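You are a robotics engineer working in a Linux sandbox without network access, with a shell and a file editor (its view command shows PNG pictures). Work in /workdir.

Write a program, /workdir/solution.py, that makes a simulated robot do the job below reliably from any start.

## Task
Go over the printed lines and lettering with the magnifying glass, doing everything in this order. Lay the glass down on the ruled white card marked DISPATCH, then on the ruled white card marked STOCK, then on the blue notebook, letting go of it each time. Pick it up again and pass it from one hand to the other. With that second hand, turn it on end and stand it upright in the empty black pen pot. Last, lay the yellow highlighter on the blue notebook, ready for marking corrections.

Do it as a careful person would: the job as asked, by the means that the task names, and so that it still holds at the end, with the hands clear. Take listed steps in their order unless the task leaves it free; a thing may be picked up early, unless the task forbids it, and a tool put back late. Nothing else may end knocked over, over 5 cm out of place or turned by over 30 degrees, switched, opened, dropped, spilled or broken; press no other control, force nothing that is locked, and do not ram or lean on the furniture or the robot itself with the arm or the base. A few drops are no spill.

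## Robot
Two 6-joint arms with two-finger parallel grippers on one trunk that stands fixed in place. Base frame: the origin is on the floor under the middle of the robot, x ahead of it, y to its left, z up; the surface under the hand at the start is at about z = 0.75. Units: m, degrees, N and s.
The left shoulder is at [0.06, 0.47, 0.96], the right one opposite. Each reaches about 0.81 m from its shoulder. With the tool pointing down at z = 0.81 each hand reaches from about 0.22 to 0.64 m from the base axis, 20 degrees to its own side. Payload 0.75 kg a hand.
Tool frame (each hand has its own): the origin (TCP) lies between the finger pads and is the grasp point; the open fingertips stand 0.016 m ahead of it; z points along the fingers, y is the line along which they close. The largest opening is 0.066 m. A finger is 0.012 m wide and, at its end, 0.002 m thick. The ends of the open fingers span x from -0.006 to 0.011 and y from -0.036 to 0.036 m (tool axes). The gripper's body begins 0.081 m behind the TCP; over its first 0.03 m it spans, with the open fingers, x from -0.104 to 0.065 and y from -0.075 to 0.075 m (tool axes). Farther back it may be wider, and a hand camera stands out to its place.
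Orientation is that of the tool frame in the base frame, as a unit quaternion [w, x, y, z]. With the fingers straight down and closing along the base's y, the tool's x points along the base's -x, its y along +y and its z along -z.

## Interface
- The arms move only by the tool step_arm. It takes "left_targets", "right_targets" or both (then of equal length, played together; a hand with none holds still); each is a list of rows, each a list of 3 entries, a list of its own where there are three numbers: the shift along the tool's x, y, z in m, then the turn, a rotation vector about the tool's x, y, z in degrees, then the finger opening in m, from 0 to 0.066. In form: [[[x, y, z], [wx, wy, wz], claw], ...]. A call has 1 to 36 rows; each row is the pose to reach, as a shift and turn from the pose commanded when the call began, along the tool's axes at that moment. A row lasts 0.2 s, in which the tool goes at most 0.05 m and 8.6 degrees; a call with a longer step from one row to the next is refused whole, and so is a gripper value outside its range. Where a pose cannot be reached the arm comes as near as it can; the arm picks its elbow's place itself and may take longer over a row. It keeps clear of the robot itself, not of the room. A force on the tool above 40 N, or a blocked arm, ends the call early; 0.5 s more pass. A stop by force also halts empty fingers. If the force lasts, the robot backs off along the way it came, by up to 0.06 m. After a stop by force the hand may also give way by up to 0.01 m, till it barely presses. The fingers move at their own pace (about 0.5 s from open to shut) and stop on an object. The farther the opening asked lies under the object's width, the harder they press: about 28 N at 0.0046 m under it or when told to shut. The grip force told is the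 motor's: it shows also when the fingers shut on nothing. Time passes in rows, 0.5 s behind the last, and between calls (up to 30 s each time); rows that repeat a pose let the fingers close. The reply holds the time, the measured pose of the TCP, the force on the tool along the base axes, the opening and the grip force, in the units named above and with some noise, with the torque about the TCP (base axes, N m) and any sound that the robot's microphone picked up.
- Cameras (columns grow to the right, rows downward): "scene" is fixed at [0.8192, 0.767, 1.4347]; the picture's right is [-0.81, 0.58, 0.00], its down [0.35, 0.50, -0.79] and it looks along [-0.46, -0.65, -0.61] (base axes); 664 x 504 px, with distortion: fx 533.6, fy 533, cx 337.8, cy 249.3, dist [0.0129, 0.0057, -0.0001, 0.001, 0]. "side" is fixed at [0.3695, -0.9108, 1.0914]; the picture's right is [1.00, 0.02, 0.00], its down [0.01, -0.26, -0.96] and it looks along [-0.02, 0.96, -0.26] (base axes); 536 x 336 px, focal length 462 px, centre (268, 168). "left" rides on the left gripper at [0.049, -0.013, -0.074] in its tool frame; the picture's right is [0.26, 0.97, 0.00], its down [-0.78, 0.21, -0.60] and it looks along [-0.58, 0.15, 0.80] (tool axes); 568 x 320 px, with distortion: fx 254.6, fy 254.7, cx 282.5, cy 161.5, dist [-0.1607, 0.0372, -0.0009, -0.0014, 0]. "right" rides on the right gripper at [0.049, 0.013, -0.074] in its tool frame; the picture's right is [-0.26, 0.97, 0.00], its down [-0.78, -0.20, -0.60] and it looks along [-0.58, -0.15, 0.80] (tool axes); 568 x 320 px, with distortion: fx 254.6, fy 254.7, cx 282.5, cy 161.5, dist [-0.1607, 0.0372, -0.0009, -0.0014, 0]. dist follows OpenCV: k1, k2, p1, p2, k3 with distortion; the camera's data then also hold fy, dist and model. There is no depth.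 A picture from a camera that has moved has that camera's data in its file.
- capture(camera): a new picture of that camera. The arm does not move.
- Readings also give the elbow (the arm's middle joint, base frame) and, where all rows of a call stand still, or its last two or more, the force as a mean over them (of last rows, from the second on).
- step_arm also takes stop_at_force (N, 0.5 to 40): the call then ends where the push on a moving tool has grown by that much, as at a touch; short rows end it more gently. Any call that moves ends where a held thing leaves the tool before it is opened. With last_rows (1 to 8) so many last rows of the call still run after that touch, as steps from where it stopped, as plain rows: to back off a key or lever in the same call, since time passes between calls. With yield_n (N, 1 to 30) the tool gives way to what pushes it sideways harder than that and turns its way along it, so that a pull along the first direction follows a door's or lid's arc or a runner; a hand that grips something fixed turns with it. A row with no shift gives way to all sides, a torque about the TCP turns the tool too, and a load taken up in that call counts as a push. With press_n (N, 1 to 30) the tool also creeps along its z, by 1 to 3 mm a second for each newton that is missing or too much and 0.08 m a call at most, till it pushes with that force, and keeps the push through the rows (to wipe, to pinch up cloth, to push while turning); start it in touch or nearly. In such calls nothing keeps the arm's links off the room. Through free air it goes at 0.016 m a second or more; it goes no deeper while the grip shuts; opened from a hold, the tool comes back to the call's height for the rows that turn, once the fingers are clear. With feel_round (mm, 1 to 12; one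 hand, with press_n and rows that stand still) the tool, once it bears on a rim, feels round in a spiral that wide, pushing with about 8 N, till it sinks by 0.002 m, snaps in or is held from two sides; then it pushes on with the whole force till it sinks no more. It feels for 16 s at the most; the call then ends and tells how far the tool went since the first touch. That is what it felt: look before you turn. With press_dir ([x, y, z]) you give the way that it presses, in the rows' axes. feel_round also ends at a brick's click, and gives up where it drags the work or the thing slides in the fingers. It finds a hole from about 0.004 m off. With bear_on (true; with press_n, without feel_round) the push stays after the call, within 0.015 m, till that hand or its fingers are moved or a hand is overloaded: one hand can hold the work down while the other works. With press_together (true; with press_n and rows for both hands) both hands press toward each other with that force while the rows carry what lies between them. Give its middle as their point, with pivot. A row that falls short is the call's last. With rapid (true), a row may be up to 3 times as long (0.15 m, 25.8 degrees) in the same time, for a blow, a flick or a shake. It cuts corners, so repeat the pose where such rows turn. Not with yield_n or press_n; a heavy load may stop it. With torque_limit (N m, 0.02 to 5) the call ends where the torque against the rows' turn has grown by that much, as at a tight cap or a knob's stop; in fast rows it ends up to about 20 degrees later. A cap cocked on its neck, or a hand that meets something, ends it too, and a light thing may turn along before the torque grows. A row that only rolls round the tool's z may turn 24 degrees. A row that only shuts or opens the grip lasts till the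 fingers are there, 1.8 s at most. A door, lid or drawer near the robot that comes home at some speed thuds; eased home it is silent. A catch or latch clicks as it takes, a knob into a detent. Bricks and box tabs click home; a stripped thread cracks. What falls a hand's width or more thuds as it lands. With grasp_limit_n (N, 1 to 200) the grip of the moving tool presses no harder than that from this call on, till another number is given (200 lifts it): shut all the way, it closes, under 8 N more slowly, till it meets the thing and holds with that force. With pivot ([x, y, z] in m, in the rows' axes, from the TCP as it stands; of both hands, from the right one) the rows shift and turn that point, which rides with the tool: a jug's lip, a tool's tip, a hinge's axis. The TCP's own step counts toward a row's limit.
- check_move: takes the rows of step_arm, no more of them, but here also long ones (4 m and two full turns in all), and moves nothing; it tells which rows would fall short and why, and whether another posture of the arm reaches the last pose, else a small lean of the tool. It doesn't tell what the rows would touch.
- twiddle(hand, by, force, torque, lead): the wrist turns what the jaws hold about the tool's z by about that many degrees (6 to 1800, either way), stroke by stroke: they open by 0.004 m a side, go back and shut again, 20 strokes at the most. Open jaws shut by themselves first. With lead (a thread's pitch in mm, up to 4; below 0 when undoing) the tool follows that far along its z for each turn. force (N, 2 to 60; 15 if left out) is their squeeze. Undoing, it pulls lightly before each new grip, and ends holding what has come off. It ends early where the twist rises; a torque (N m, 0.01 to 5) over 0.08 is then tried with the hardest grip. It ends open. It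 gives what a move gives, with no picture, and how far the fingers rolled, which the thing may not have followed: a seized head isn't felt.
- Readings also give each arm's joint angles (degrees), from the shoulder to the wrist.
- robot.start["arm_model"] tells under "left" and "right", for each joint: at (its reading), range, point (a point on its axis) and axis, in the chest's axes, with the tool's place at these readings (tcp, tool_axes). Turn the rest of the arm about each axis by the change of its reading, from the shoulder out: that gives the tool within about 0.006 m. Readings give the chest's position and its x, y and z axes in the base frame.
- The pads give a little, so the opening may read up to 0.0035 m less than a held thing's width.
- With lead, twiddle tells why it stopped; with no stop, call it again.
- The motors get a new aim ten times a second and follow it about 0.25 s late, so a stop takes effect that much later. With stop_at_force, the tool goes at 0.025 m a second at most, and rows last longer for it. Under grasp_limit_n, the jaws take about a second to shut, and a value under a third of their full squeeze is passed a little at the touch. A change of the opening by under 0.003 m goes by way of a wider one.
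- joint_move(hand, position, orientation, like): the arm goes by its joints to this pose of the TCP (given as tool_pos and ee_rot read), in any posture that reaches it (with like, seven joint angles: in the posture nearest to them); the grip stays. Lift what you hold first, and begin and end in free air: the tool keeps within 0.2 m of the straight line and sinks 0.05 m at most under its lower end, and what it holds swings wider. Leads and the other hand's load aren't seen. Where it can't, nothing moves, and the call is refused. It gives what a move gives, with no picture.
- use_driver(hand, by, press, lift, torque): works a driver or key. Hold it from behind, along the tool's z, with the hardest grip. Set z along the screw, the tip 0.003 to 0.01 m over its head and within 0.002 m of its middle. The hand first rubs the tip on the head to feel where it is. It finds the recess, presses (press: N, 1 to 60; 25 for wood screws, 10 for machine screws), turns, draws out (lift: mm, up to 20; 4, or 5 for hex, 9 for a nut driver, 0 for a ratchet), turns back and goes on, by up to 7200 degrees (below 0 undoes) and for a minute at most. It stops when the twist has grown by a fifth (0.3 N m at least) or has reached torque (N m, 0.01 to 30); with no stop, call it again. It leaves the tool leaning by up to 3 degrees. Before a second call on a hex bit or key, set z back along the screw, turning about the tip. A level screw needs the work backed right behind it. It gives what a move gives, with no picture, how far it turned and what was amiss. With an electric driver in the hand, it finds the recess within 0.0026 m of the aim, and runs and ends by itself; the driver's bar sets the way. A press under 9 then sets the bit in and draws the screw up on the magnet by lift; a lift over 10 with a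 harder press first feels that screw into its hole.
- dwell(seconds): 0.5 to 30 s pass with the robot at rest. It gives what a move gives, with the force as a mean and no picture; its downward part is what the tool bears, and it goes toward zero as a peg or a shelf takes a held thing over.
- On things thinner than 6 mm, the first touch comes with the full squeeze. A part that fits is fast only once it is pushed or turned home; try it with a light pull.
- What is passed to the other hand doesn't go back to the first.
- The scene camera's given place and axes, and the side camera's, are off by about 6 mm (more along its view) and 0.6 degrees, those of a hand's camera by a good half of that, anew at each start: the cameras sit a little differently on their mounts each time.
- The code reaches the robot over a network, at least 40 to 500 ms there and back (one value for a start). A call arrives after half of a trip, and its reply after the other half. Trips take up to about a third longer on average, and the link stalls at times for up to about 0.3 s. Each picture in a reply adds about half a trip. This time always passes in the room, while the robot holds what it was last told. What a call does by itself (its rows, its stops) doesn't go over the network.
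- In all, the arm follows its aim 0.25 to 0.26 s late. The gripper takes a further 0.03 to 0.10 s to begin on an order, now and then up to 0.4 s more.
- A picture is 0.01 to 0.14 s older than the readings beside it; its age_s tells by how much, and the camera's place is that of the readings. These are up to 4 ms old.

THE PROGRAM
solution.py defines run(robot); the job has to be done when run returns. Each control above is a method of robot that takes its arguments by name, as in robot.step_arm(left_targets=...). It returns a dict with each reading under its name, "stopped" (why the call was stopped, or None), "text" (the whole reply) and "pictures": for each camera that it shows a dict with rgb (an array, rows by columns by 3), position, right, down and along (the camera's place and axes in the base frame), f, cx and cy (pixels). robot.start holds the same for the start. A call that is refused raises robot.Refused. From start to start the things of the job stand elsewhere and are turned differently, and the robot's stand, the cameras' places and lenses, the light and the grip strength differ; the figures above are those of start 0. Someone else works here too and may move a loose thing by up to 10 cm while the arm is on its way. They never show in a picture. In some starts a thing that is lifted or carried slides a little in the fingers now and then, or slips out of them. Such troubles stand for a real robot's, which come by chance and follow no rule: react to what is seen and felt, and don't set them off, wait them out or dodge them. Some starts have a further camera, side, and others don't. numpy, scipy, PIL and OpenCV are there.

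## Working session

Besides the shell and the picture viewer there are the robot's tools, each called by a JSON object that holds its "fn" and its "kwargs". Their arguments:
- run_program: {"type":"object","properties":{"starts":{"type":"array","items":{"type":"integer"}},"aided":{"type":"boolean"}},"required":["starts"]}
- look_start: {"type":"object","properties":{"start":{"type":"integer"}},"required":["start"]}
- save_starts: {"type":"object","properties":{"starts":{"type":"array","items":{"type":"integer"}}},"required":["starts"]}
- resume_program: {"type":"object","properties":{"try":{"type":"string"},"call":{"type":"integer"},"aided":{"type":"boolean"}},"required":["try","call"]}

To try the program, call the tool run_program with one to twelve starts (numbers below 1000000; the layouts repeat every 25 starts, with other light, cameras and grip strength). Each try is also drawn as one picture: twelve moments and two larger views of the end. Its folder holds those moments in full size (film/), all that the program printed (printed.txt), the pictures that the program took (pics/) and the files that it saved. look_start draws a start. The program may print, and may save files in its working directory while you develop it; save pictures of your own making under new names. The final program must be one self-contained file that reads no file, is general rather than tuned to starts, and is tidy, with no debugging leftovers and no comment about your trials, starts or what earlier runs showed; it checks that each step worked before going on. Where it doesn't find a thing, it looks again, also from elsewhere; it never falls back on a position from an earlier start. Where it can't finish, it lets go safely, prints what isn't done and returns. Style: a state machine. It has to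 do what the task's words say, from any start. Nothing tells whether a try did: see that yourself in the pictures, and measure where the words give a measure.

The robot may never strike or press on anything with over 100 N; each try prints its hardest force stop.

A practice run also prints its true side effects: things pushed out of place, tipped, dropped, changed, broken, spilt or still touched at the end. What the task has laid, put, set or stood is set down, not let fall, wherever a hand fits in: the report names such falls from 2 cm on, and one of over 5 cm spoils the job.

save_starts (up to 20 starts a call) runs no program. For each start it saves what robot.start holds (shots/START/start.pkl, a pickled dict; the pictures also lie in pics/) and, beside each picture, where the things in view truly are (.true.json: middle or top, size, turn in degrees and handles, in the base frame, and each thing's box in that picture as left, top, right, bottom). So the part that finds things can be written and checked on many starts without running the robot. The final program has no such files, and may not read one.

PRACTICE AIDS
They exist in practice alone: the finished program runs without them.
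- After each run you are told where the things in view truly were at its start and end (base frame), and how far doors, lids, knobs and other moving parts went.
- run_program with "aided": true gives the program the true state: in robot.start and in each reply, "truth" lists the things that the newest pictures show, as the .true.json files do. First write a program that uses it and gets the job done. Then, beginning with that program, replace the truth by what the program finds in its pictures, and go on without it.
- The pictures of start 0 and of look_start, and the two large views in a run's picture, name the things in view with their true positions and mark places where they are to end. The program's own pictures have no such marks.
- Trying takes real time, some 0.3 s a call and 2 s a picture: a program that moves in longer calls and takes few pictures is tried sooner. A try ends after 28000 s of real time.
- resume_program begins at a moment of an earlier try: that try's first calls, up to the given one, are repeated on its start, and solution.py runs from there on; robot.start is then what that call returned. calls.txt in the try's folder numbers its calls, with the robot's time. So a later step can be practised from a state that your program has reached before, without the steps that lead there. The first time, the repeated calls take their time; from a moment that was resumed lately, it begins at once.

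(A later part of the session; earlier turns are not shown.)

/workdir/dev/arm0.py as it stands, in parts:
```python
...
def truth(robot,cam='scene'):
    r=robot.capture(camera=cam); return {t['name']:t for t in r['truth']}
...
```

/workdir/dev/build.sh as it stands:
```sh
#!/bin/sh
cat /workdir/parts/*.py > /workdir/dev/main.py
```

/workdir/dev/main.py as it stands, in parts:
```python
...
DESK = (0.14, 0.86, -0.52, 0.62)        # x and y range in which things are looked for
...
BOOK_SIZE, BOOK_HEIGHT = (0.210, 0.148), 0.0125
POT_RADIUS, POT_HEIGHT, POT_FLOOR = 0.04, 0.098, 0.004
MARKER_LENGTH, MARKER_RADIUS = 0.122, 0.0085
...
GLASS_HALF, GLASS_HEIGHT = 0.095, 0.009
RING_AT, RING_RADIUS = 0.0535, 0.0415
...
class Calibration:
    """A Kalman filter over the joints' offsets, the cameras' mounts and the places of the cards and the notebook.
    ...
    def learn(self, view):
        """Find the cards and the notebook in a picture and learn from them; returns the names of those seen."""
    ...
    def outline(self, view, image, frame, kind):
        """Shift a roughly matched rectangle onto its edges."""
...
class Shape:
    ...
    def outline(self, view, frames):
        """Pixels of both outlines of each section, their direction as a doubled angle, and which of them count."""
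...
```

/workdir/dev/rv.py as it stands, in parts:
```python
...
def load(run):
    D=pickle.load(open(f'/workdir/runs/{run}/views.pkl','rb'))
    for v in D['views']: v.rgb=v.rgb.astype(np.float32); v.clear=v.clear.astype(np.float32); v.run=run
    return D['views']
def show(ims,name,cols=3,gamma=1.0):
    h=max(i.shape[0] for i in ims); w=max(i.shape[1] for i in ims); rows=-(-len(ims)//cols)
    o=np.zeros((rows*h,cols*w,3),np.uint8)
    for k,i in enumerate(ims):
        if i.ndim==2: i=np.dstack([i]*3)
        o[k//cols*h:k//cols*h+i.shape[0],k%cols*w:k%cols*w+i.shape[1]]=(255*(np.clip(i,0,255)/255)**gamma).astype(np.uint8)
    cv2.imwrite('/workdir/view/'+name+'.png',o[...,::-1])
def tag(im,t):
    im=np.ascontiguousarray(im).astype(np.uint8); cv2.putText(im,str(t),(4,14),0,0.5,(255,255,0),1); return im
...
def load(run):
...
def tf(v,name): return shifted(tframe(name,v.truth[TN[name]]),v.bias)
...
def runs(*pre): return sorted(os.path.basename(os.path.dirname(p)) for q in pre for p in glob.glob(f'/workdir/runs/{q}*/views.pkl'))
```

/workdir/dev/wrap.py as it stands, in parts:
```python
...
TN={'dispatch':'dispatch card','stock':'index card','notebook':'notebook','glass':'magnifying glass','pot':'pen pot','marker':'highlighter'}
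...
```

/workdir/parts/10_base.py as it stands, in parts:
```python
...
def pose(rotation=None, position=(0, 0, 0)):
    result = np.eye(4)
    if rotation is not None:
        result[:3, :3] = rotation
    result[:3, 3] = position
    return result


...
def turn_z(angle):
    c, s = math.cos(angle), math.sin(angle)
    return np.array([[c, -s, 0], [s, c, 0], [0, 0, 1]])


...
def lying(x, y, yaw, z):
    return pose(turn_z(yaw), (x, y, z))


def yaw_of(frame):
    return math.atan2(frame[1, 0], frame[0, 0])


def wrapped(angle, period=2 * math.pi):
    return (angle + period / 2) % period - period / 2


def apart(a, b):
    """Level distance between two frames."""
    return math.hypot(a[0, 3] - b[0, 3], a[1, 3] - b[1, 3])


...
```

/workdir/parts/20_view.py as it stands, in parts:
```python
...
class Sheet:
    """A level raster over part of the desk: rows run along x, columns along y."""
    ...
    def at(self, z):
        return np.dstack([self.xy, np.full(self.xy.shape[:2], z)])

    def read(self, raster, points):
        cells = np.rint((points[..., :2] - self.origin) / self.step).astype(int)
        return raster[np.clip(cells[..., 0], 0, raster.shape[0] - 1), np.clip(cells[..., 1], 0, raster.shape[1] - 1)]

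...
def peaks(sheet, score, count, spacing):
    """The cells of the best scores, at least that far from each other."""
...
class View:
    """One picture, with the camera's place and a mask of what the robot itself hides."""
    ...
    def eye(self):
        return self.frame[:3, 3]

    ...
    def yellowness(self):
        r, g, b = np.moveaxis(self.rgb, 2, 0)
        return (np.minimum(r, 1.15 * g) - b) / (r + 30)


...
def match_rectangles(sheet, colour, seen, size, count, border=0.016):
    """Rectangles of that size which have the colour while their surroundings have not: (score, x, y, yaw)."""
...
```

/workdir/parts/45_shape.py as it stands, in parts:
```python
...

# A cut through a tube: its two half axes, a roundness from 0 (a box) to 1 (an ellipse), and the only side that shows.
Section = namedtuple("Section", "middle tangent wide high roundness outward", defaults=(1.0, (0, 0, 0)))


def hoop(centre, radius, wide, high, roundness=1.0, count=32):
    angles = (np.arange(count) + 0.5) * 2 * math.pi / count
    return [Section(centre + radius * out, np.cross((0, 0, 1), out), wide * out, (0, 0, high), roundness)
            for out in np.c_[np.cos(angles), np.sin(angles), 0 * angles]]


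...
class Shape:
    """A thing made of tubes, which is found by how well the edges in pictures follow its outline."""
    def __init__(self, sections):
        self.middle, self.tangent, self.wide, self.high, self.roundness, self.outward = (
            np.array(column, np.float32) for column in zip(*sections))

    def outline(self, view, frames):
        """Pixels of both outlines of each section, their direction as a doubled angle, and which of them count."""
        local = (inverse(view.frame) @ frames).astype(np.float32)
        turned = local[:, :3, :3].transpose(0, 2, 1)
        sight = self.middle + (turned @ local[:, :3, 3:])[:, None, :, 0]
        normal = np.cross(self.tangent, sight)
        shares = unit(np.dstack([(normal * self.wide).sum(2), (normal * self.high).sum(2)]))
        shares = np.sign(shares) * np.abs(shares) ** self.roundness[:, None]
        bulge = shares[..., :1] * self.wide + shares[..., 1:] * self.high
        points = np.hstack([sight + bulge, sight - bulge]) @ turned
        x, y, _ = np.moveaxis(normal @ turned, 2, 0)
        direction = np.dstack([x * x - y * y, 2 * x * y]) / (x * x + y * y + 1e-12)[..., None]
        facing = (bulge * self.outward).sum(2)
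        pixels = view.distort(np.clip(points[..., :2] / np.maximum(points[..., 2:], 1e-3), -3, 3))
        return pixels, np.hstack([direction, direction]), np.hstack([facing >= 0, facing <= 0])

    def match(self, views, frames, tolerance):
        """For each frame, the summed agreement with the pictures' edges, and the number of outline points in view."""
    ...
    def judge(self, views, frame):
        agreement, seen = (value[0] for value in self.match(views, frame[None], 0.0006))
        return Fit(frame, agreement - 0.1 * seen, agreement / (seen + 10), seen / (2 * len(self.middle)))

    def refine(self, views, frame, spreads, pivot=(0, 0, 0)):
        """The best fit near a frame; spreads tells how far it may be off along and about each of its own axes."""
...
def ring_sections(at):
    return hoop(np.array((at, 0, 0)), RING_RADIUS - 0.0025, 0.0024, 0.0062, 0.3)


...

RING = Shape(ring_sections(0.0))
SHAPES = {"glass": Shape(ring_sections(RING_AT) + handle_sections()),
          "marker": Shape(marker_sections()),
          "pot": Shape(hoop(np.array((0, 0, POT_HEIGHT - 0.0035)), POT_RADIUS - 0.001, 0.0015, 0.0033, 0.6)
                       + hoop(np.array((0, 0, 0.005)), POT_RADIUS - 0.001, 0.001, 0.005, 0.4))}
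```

```bash
cd /workdir; python3 - <<'E'
p='parts/45_shape.py'; s=open(p).read()
s=s.replace('''# A cut through a tube: its two half axes, a roundness from 0 (a box) to 1 (an ellipse), and the only side that shows.
Section = namedtuple("Section", "middle tangent wide high roundness outward", defaults=(1.0, (0, 0, 0)))


def hoop(centre, radius, wide, high, roundness=1.0, count=32):
    angles = (np.arange(count) + 0.5) * 2 * math.pi / count
    return [Section(centre + radius * out, np.cross((0, 0, 1), out), wide * out, (0, 0, high), roundness)
            for out in np.c_[np.cos(angles), np.sin(angles), 0 * angles]]
''','''# A cut through a tube: its two half axes and a roundness from 0 (a box) to 1 (an ellipse).  With outward, only the
# outline on that side counts; with face, it shows only to a camera on that side.
Section = namedtuple("Section", "middle tangent wide high roundness outward face", defaults=(1.0, (0, 0, 0), (0, 0, 0)))


def hoop(centre, radius, wide, high, roundness, count=32, face=(0, 0, 0)):
    angles = (np.arange(count) + 0.5) * 2 * math.pi / count
    return [Section(centre + radius * out, np.cross((0, 0, 1), out), wide * out, (0, 0, high), roundness, face=face)
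            for out in np.c_[np.cos(angles), np.sin(angles), 0 * angles]]
''')
s=s.replace('''        self.middle, self.tangent, self.wide, self.high, self.roundness, self.outward = (''','''        self.middle, self.tangent, self.wide, self.high, self.roundness, self.outward, self.face = (''')
s=s.replace('''        facing = (bulge * self.outward).sum(2)
''','''        side, shows = (bulge * self.outward).sum(2), (sight * self.face).sum(2) <= 0
''').replace("np.hstack([facing >= 0, facing <= 0])","np.hstack([shows & (side >= 0), shows & (side <= 0)])")
s=s.replace("agreement / (seen + 10), seen / (2 * len(self.middle)))","agreement / (seen + 10), seen)")
s=s.replace('''    return hoop(np.array((at, 0, 0)), RING_RADIUS - 0.0025, 0.0024, 0.0062, 0.3)
''','''    faces = [hoop((at, 0, side * 0.0062), RING_RADIUS - 0.0025, 0.0018, 0.0001, 0.3, 22, (0, 0, side)) for side in (1, -1)]
    return hoop((at, 0, 0), RING_RADIUS - 0.0023, 0.0022, 0.0062, 0.4, 26) + faces[0] + faces[1]
''')
s=s.replace("RING = Shape(ring_sections(0.0))","RING = Shape(ring_sections(0.0)[:26])")
s=s.replace("hoop(np.array((0, 0, POT_HEIGHT - 0.0035)),","hoop((0, 0, POT_HEIGHT - 0.0035),").replace("hoop(np.array((0, 0, 0.005)),","hoop((0, 0, 0.005),")
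open(p,'w').write(s)
E
cat > parts/50_desk.py <<'E'


# ---------------------------------------------------------------------------------------------------- the desk

AXIS_HEIGHTS = {"glass": GLASS_HEIGHT - 0.001, "marker": MARKER_RADIUS, "pot": 0.0}
SPREADS = {"glass": (0.004, 0.004, 0.002, 0, 0.02, 0.05), "marker": (0.005, 0.004, 0.001, 0, 0, 0.08),
           "pot": (0.004, 0.004, 0.001, 0, 0, 0)}


def covers(frame, size, points):
    """Which of the points lie over a rectangle."""
    return (np.abs((points[..., :2] - frame[:2, 3]) @ frame[:2, :2]) < np.array(size) / 2).all(-1)


class Desk:
    """What is known of the things on the desk."""

    def __init__(self, robot, arms, calibration):
        self.robot, self.arms, self.calibration = robot, arms, calibration
        self.frames = {}
        self.glass_in_pot = False
        self.views = []

    @property
    def table(self):
        return self.calibration.table

    def frame(self, name):
        return self.calibration.frame(name) if name in Calibration.SIZES else self.frames.get(name)

    def look(self, camera):
        view = View(camera, self.robot.capture(camera=camera)["pictures"][camera], self.arms)
        view.landmarks = self.calibration.learn(view)
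        self.views.append(view)
        return view

    def surface(self, points):
        """The height of what a thing would lie on at these places."""
        book = self.frame("notebook")
        return self.table + BOOK_HEIGHT * (0 if book is None else covers(book, BOOK_SIZE, points))

    def laid(self, name, x, y, yaw):
        return lying(x, y, yaw, self.surface(np.array((x, y))) + AXIS_HEIGHTS[name])

    @staticmethod
    def sweep(shape, views, sheet, z, count):
        """The best places on a sheet for a round shape at that height."""
        frames = np.tile(np.eye(4), (sheet.xy[..., 0].size, 1, 1))
        frames[:, :3, 3] = sheet.at(z).reshape(-1, 3)
        agreement, seen = shape.match(views, frames, 0.5 * sheet.step)
        return [sheet.xy[cell] for cell in peaks(sheet, (agreement - 0.05 * seen).reshape(sheet.xy.shape[:2]), count, 0.02)]

    def guess_pot(self, views, sheet):
        return [lying(x, y, 0, self.table) for x, y in self.sweep(SHAPES["pot"], views, sheet, self.table, 3)]

    def guess_glass(self, views, sheet):
        """First the ring, then the way in which the handle points."""
        guesses = []
        for ring in self.sweep(RING, views, sheet, self.surface(sheet.xy) + AXIS_HEIGHTS["glass"], 8):
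            frames = np.array([self.laid("glass", *ring - RING_AT * turn_z(yaw)[:2, 0], yaw)
                               for yaw in np.radians(np.arange(0, 360, 3))])
            agreement, seen = SHAPES["glass"].match(views, frames, 0.002)
            guesses.append((max(agreement - 0.05 * seen), frames[np.argmax(agreement - 0.05 * seen)]))
        return [frame for _, frame in sorted(guesses, key=lambda item: -item[0])[:3]]

    def guess_marker(self, views, sheet):
        points = sheet.at(self.surface(sheet.xy) + MARKER_RADIUS)
        looks = [view.look(np.clip((view.yellowness() - 0.2) / 0.35, 0, 1), points) for view in views]
        seen = sum(seen for _, seen in looks)
        colour = sum(colour * seen for colour, seen in looks) / np.maximum(seen, 1)
        return [self.laid("marker", x, y, yaw)
                for score, x, y, yaw in match_rectangles(sheet, colour, seen > 0, (MARKER_LENGTH, 2 * MARKER_RADIUS), 3, 0.008)]

    def fits(self, name, views):
        last = self.frames.get(name)
        sheet = Sheet(DESK, 0.004)
        guesses = getattr(self, "guess_" + name)(views, sheet) + ([] if last is None else [last])
        return sorted((SHAPES[name].refine(views, guess, SPREADS[name]) for guess in guesses), key=lambda fit: -fit.evidence)

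    def clutter(self, name, frame, target):
        return 0.0
E
sed -i '/^AXIS_HEIGHTS/d' parts/60_plan.py; sed -i 's/return np.dstack(\[self.xy, np.full(self.xy.shape\[:2\], z)\])/return np.dstack([self.xy, np.broadcast_to(z, self.xy.shape[:2])])/' parts/20_view.py; sh dev/build.sh; cd dev; cat >> rv.py <<'E'
class FC:
    def __init__(s,v): s.v=v; s.table=v.table
    def frame(s,n): return s.v.known[n]
def fdesk(v):
    d=Desk(None,{},FC(v)); return d
def free(vs):
    for v in vs: v.grains={}
E
cat > t4.py <<'E'
from rv import *
for r in runs('010','011'):
    V=[v for v in load(r) if v.state=='survey']; d=fdesk(V[-1])
    for name in('pot','glass','marker'):
        t=time.time(); F=d.fits(name,V); t=time.time()-t; T=tf(V[-1],name)
        print(r,name,round(t,1),' | '.join(f'd={apart(f.frame,T)*1000:.0f} a={np.degrees(wrapped(yaw_of(f.frame)-yaw_of(T))):.0f} ev={f.evidence:.0f} q={f.quality:.2f} n={f.seen:.0f}' for f in F))
    del V
E
python3 t4.py
```

```text
010_start0 pot 14.5 d=1 a=0 ev=244 q=0.51 n=577 | d=378 a=0 ev=110 q=0.20 n=1055 | d=389 a=0 ev=30 q=0.14 n=664
010_start0 glass 8.4 d=2 a=1 ev=441 q=0.47 n=1193 | d=2 a=1 ev=435 q=0.46 n=1191 | d=253 a=149 ev=91 q=0.19 n=992
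010_start0 marker 1.4 d=1 a=-0 ev=109 q=0.67 n=181 | d=4 a=-1 ev=98 q=0.62 n=178 | d=9 a=-0 ev=98 q=0.59 n=188
010_start2 pot 14.3 d=4 a=0 ev=390 q=0.50 n=964 | d=4 a=0 ev=390 q=0.50 n=964 | d=343 a=0 ev=58 q=0.18 n=675
010_start2 glass 7.4 d=4 a=3 ev=250 q=0.34 n=1015 | d=359 a=-173 ev=208 q=0.29 n=1058 | d=306 a=109 ev=48 q=0.15 n=1028
010_start2 marker 0.9 d=5 a=180 ev=68 q=0.39 n=222 | d=1019 a=15 ev=-2 q=0.06 n=62 | d=1003 a=102 ev=-2 q=0.06 n=64
010_start3 pot 14.6 d=1 a=0 ev=307 q=0.60 n=601 | d=304 a=0 ev=103 q=0.21 n=950 | d=355 a=0 ev=28 q=0.13 n=768
010_start3 glass 7.1 d=1 a=0 ev=377 q=0.44 n=1085 | d=1 a=0 ev=376 q=0.44 n=1085 | d=395 a=119 ev=166 q=0.31 n=764
010_start3 marker 1.2 d=2 a=1 ev=144 q=0.69 n=230 | d=2 a=1 ev=144 q=0.69 n=230 | d=2 a=1 ev=143 q=0.69 n=230
011_start1 pot 14.2 d=1 a=0 ev=304 q=0.55 n=666 | d=1 a=0 ev=266 q=0.49 n=664 | d=398 a=0 ev=134 q=0.26 n=803
011_start1 glass 8.2 d=3 a=-1 ev=356 q=0.42 n=1087 | d=2 a=-4 ev=352 q=0.42 n=1082 | d=416 a=18 ev=186 q=0.33 n=786
011_start1 marker 1.1 d=3 a=-1 ev=117 q=0.61 n=216 | d=3 a=-1 ev=117 q=0.61 n=216 | d=9 a=-1 ev=100 q=0.53 n=222
011_start14 pot 14.4 d=1 a=0 ev=389 q=0.55 n=861 | d=285 a=0 ev=125 q=0.22 n=1014 | d=281 a=0 ev=118 q=0.21 n=1020
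011_start14 glass 9.1 d=3 a=4 ev=402 q=0.44 n=1153 | d=4 a=2 ev=389 q=0.43 n=1155 | d=380 a=-148 ev=220 q=0.32 n=965
011_start14 marker 1.5 d=4 a=180 ev=188 q=0.78 n=264 | d=4 a=180 ev=188 q=0.78 n=264 | d=5 a=180 ev=171 q=0.72 n=264
011_start18 pot 13.8 d=4 a=0 ev=210 q=0.56 n=448 | d=388 a=0 ev=160 q=0.24 n=1119 | d=251 a=0 ev=47 q=0.21 n=419
011_start18 glass 7.9 d=2 a=-1 ev=462 q=0.48 n=1211 | d=2 a=-1 ev=462 q=0.48 n=1210 | d=236 a=-27 ev=98 q=0.19 n=1048
011_start18 marker 1.2 d=8 a=-1 ev=158 q=0.73 n=239 | d=9 a=-1 ev=157 q=0.73 n=239 | d=4 a=-1 ev=145 q=0.67 n=245
011_start5 pot 15.0 d=2 a=0 ev=340 q=0.46 n=938 | d=365 a=0 ev=122 q=0.24 n=867 | d=412 a=0 ev=36 q=0.13 n=1118
011_start5 glass 8.0 d=5 a=-1 ev=437 q=0.46 n=1211 | d=7 a=-3 ev=427 q=0.45 n=1207 | d=264 a=-140 ev=238 q=0.32 n=1068
011_start5 marker 1.3 d=2 a=0 ev=136 q=0.68 n=225 | d=1 a=0 ev=136 q=0.68 n=225 | d=9 a=0 ev=124 q=0.62 n=226
011_start7 pot 14.4 d=3 a=0 ev=315 q=0.54 n=703 | d=412 a=0 ev=132 q=0.23 n=1026 | d=405 a=0 ev=96 q=0.19 n=1023
011_start7 glass 7.8 d=4 a=3 ev=352 q=0.41 n=1132 | d=8 a=7 ev=343 q=0.40 n=1119 | d=491 a=-157 ev=198 q=0.33 n=845
011_start7 marker 1.5 d=4 a=1 ev=165 q=0.73 n=249 | d=4 a=1 ev=165 q=0.73 n=249 | d=14 a=1 ev=134 q=0.60 n=256
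011_start9 pot 14.9 d=3 a=0 ev=311 q=0.47 n=817 | d=352 a=0 ev=125 q=0.22 n=987 | d=319 a=0 ev=30 q=0.14 n=771
011_start9 glass 7.3 d=3 a=3 ev=382 q=0.42 n=1180 | d=1 a=3 ev=382 q=0.42 n=1184 | d=327 a=92 ev=291 q=0.39 n=1006
011_start9 marker 1.1 d=7 a=179 ev=99 q=0.61 n=183 | d=7 a=179 ev=99 q=0.61 n=183 | d=4 a=179 ev=85 q=0.53 n=184
```

```bash
cd /workdir/dev; cat > t5.py <<'E'
from rv import *
R={}
for r in runs('010','011'):
    for i,v in enumerate(load(r)):
        if v.state not in('locate','check_laid','grasp') or v.camera=='scene': continue
        name='glass' if v.done<4 else 'marker'
        d=fdesk(v); T=tf(v,name); P=tf(v,'pot'); t=time.time()
        F=d.fits(name,[v]); t=time.time()-t; free([v])
        F=[f for f in F if apart(f.frame@pose(position=(RING_AT,0,0)),P)>0.06]
        ok=lambda f:apart(f.frame,T)<0.014 and abs(wrapped(yaw_of(f.frame)-yaw_of(T),np.pi if name=='marker' else 2*np.pi))<0.15
        good=[f for f in F if ok(f)]; bad=[f for f in F if not ok(f)]
        k=name,('view' if v.state!='grasp' else 'hover' if v.eye[2]>0.87 else 'low')
        g=SHAPES[name].refine([v],T,SPREADS[name]); free([v])
        R.setdefault(k,[]).append((good[0].quality if good else -1,g.quality,g.evidence,g.seen,bad[0].quality if bad else 0,bad[0].evidence if bad else 0,bad[0].seen if bad else 0,apart(bad[0].frame,T) if bad else 0,t))
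        if not good or not ok(F[0]): print(r,i,k,np.array(R[k][-1]))
for k,x in R.items():
    x=np.array(x); print(k,len(x)); print(np.percentile(x,(0,10,50,90,100),axis=0))
E
python3 t5.py
```

```text
010_start2 20 ('glass', 'low') [ -1.     0.41  38.33 108.61   0.4   43.37 130.43   0.06   0.46]
010_start2 35 ('marker', 'view') [ 0.53  0.49 18.07 34.31  0.49 20.31 39.    0.02  0.53]
010_start3 14 ('glass', 'low') [ -1.     0.49  18.65  35.56   0.33  35.73 138.     0.48   0.44]
010_start3 17 ('glass', 'low') [ -1.     0.45  16.86  35.87   0.34  35.93 138.     0.3    0.39]
010_start3 20 ('glass', 'low') [ -1.     0.39  31.46  95.78   0.45  52.02 136.18   0.5    0.46]
011_start1 22 ('glass', 'low') [ -1.     0.42  40.84 113.26   0.37  41.67 137.99   0.07   0.48]
011_start1 23 ('glass', 'low') [  0.39   0.41  41.24 119.89   0.67  45.77  68.57   0.53   0.42]
011_start1 25 ('glass', 'low') [ -1.     0.43  41.38 113.77   0.4   44.96 137.95   0.07   0.51]
011_start1 28 ('glass', 'low') [ -1.     0.42  39.83 111.86   0.39  44.17 137.55   0.07   0.45]
011_start1 29 ('glass', 'low') [  0.4    0.4   39.67 120.97   0.42  44.93 128.92   0.06   0.5 ]
011_start18 14 ('glass', 'hover') [ -1.     0.38  35.19 111.23   0.55  57.73 116.62   0.41   0.51]
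011_start18 15 ('glass', 'low') [ -1.     0.39  38.82 118.57   0.65  81.45 136.72   0.51   0.49]
011_start18 18 ('glass', 'hover') [ -1.     0.48  47.13 111.67   0.44  45.15 119.39   0.06   0.38]
011_start18 19 ('glass', 'low') [ -1.     0.43  42.29 115.26   0.51  62.17 138.     0.28   0.37]
011_start18 22 ('glass', 'low') [ -1.     0.43  35.79  94.25   0.43  48.71 134.53   0.41   0.4 ]
011_start18 23 ('glass', 'low') [ -1.     0.52  35.63  71.79   0.59  73.19 138.     0.48   0.38]
('glass', 'view') 35
[[  0.44   0.45  43.34  94.     0.     0.     0.     0.     0.41]
 [  0.51   0.52  45.51  99.64   0.     0.     0.     0.     0.45]
 [  0.55   0.56  64.63 129.76   0.21  15.09 106.09   0.07   0.53]
 [  0.62   0.63  77.25 138.     0.31  28.03 135.49   0.24   0.65]
 [  0.65   0.65  80.75 138.     0.47  37.82 138.     0.44   0.87]]
('glass', 'hover') 26
[[ -1.     0.38  33.23  94.21   0.     0.     0.     0.     0.38]
 [  0.39   0.4   35.31  99.33   0.     0.     0.     0.     0.41]
 [  0.47   0.47  45.33 108.38   0.21  12.63 105.12   0.07   0.51]
 [  0.51   0.51  51.48 122.15   0.38  40.85 138.     0.3    0.58]
 [  0.53   0.53  56.73 127.05   0.55  57.73 138.     0.41   0.76]]
('marker', 'view') 14
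[[ 0.53  0.49 18.07 34.31  0.    0.    0.    0.    0.5 ]
 [ 0.64  0.64 28.14 37.6   0.    0.    0.    0.    0.5 ]
 [ 0.66  0.67 31.92 46.    0.    0.    0.    0.    0.53]
 [ 0.7   0.69 34.14 46.    0.58 26.87 46.    0.02  0.65]
 [ 0.71  0.71 34.97 46.    0.62 29.86 46.    0.03  0.66]]
('marker', 'hover') 7
[[ 0.51  0.51 22.09 37.87  0.    0.    0.    0.    0.51]
 [ 0.51  0.52 22.15 38.92  0.    0.    0.    0.    0.52]
 [ 0.53  0.54 22.76 39.96  0.39 17.06 42.98  0.02  0.53]
 [ 0.56  0.55 24.49 45.07  0.49 21.55 46.    0.03  0.67]
 [ 0.56  0.56 25.31 46.    0.5  22.05 46.    0.03  0.69]]
('glass', 'low') 31
[[ -1.     0.35  16.86  35.56   0.     0.     0.     0.     0.35]
 [ -1.     0.39  29.56  75.28   0.2    9.58  69.04   0.02   0.37]
 [  0.39   0.43  39.83 113.69   0.37  35.73 128.4    0.09   0.43]
 [  0.48   0.49  49.79 123.22   0.52  52.02 138.     0.48   0.52]
 [  0.53   0.53  53.66 131.57   0.67  81.45 138.     0.53   0.54]]
('marker', 'low') 4
[[ 0.44  0.46 19.08 39.9   0.    0.    0.    0.    0.52]
 [ 0.45  0.46 19.27 39.92  0.1   4.07  7.79  0.01  0.52]
 [ 0.47  0.47 19.83 40.77  0.39 13.84 28.88  0.03  0.52]
 [ 0.5   0.5  21.69 41.7   0.46 15.5  41.74  0.04  0.53]
 [ 0.51  0.51 22.44 41.75  0.46 16.09 46.    0.04  0.54]]
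```

```bash
cd /workdir/dev; cat > t6.py <<'E'
from rv import *
out=[]
def full(v,S,f,t,g=0.55):
    im=(255*(v.rgb/255)**g); im[...,2]+=40*(1-v.clear); im=np.ascontiguousarray(im.clip(0,255).astype(np.uint8))
    px,_,c=S.outline(v,f[None])
    for p in px[0][c[0]]: cv2.circle(im,tuple(np.rint(p).astype(int).tolist()),1,(255,0,0),-1)
    if v.camera=='scene': im=im[20:340,60:628]
    return tag(im,t)
if __name__=='__main__':
  for r in('011_start5','011_start14','010_start0','011_start7'):
    V=[v for v in load(r) if v.state=='hand_over'][:3]
    for v in V: out.append(full(v,SHAPES['glass'],tf(v,'glass'),f'{r} {v.camera} {v.truth[TN["glass"]]["tilt"]}'))
  show(out,'a',3)
E
python3 t6.py
```

```text
(no output)
```

View /workdir/view/a.png

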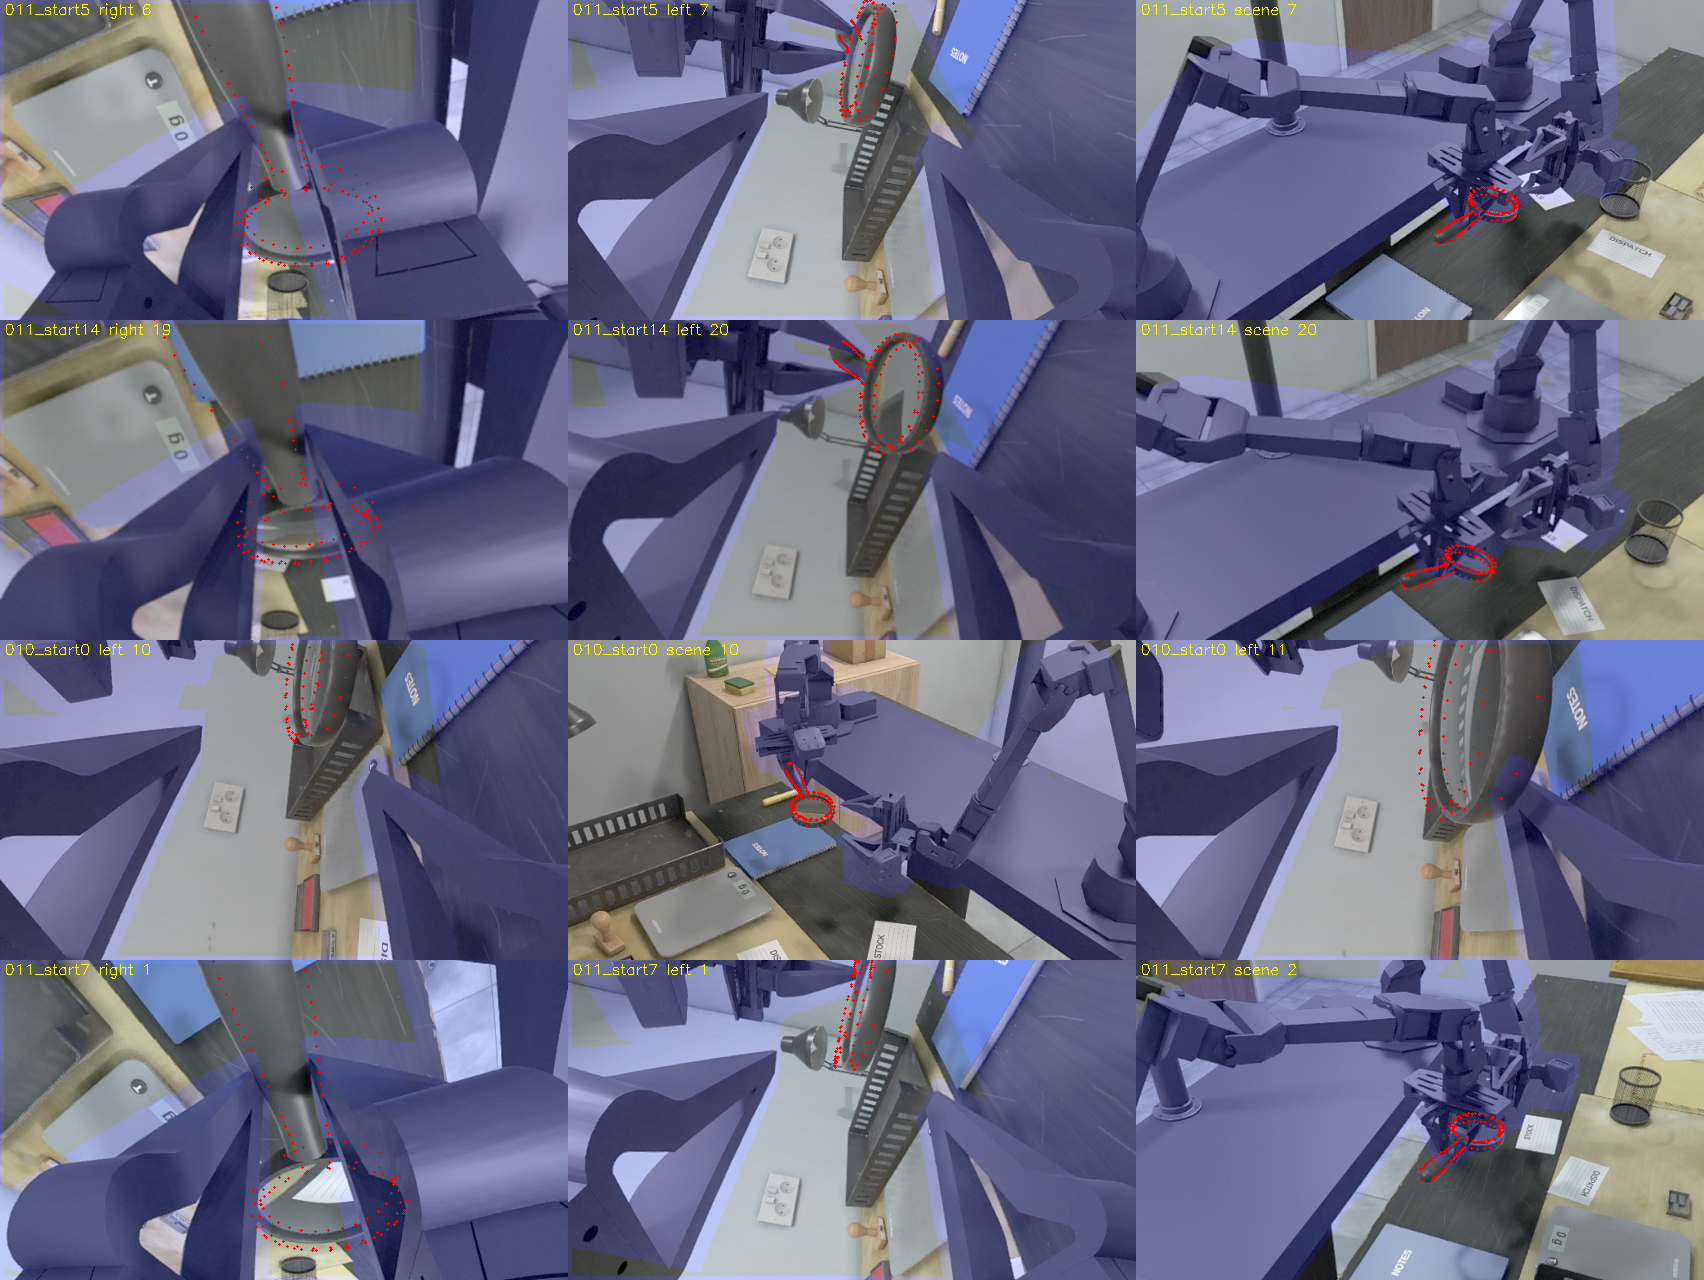

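```bash
cd /workdir/dev; cat > t7.py <<'E'
from t6 import *
for r in('011_start5','011_start18','010_start3','011_start7'):
    A=load(r)
    V=[[v for v in A if v.state==s and v.camera!='scene'][-1] for s in('turn_on_end','stand','check_stood')]
    for v in V: out.append(full(v,SHAPES['glass'],(lambda f,g:pose(g[:3,:3],f[:3,3]))(tf(v,'glass'),v.loads['left'][1]@v.loads['left'][0][1] if v.loads['left'][0] else tf(v,'glass')),f'{r} {v.camera} {v.state}'))
show(out,'a',3)
E
python3 t7.py
```

```text
Traceback (most recent call last):
  File "/workdir/dev/t7.py", line 4, in <module>
    V=[[v for v in A if v.state==s and v.camera!='scene'][-1] for s in('turn_on_end','stand','check_stood')]
       ~~~~~~~~~~~~~~~~~~~~~~~~~~~~~~~~~~~~~~~~~~~~~~~~~~^^^^
IndexError: list index out of range
```

View /workdir/view/a.png

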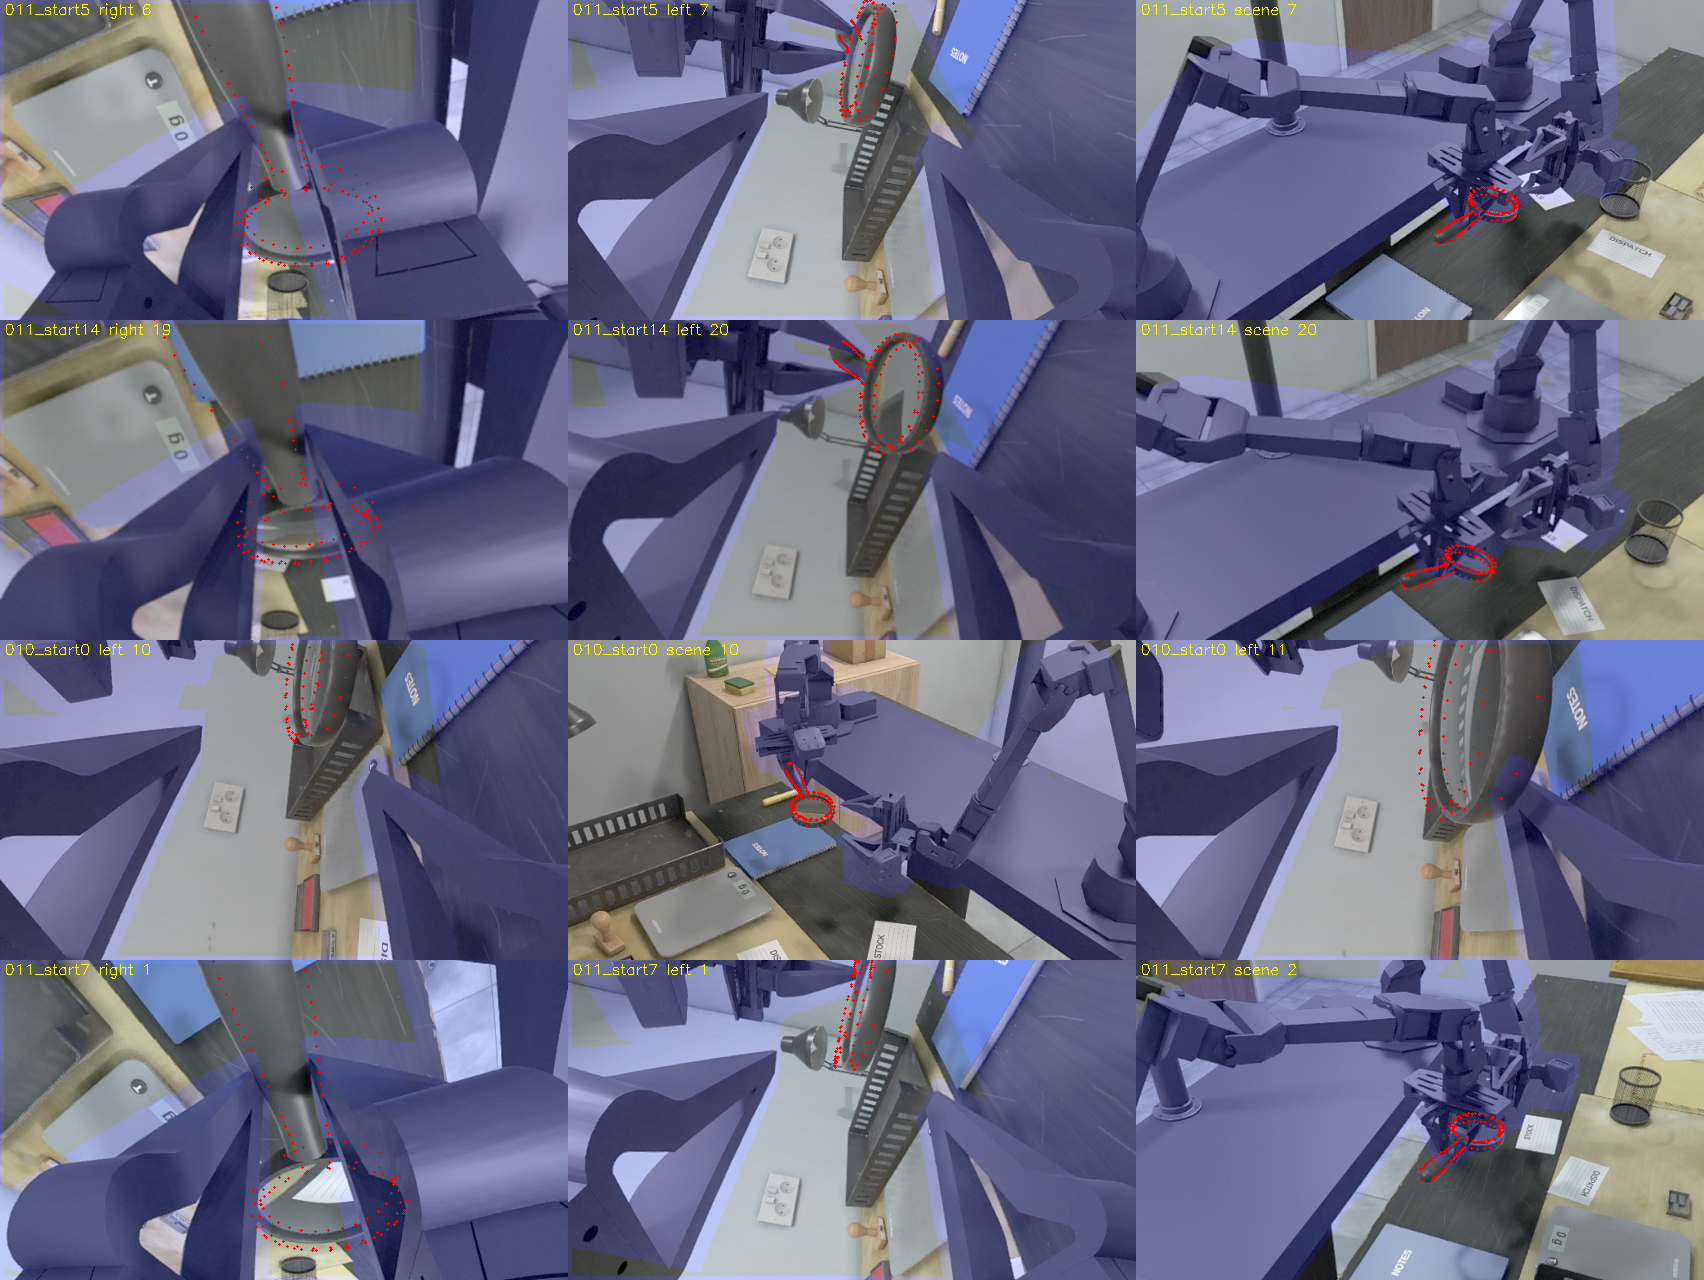

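```bash
cd /workdir/dev; cat > t7.py <<'E'
from t6 import *
for r in('011_start5','011_start18','011_start7'):
    A=load(r)
    V=[x[-1] for s in('turn_on_end','stand','check_stood') for x in [[v for v in A if v.state==s and v.camera!='scene']] if x]
    for v in V: out.append(full(v,SHAPES['glass'],(lambda f,g:pose(g[:3,:3],f[:3,3]))(tf(v,'glass'),v.loads['left'][1]@v.loads['left'][0][1] if v.loads['left'][0] else tf(v,'glass')),f'{r} {v.camera} {v.state}'))
show(out,'a',3)
E
python3 t7.py
```

```text
(no output)
```

View /workdir/view/a.png

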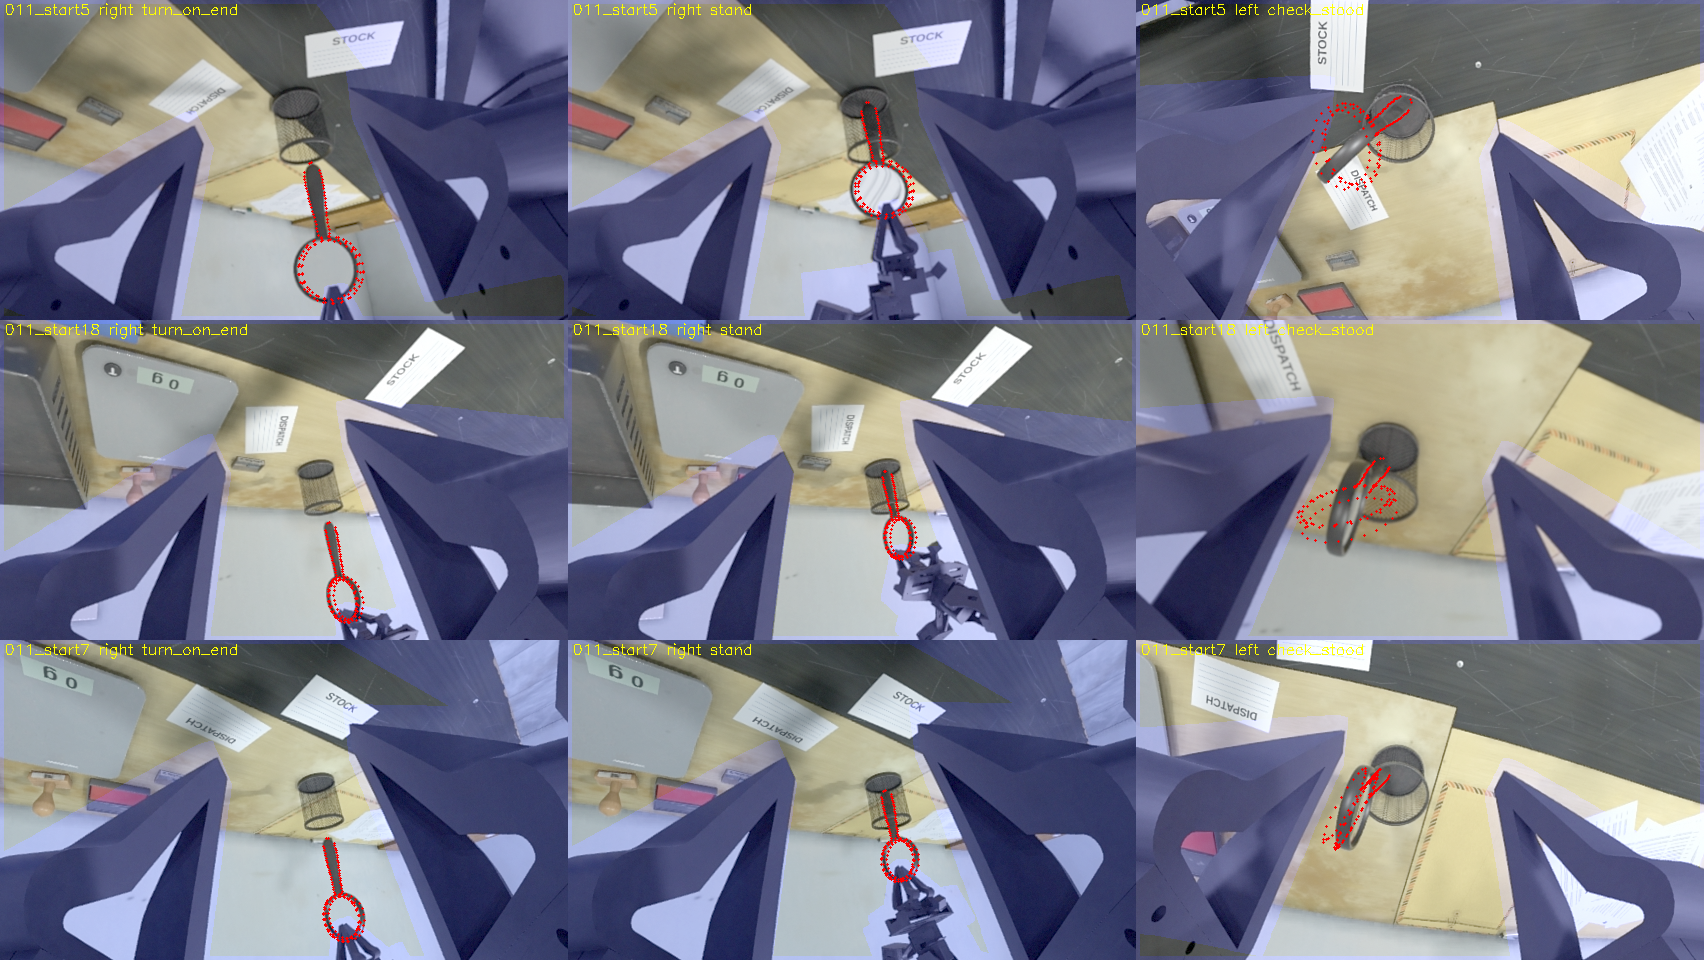

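```bash
cd /workdir/dev; cat > t8.py <<'E'
from rv import *
out=[]
for r in runs('010','011'):
    V=[v for v in load(r) if v.state=='survey']; sh=Sheet(DESK,0.004); P=sh.at(V[0].table)
    L=[]
    for v in V:
        c,s=v.look(np.clip((v.yellowness()-0.12)/0.15,0,1),P); el=(v.eye[2]-0.75)/np.linalg.norm(P-v.eye,axis=2)
        L.append((c,s*(el>0.55)))
    n=sum(s for c,s in L); tan=sum(c*s for c,s in L)/np.maximum(n,1)
    im=np.dstack([tan*255,tan*255,np.where(n>0,tan*255,160)]); out.append(tag(cv2.resize(im,None,fx=2,fy=2,interpolation=0),r))
show(out,'a',3)
E
python3 t8.py
```

```text
(no output)
```

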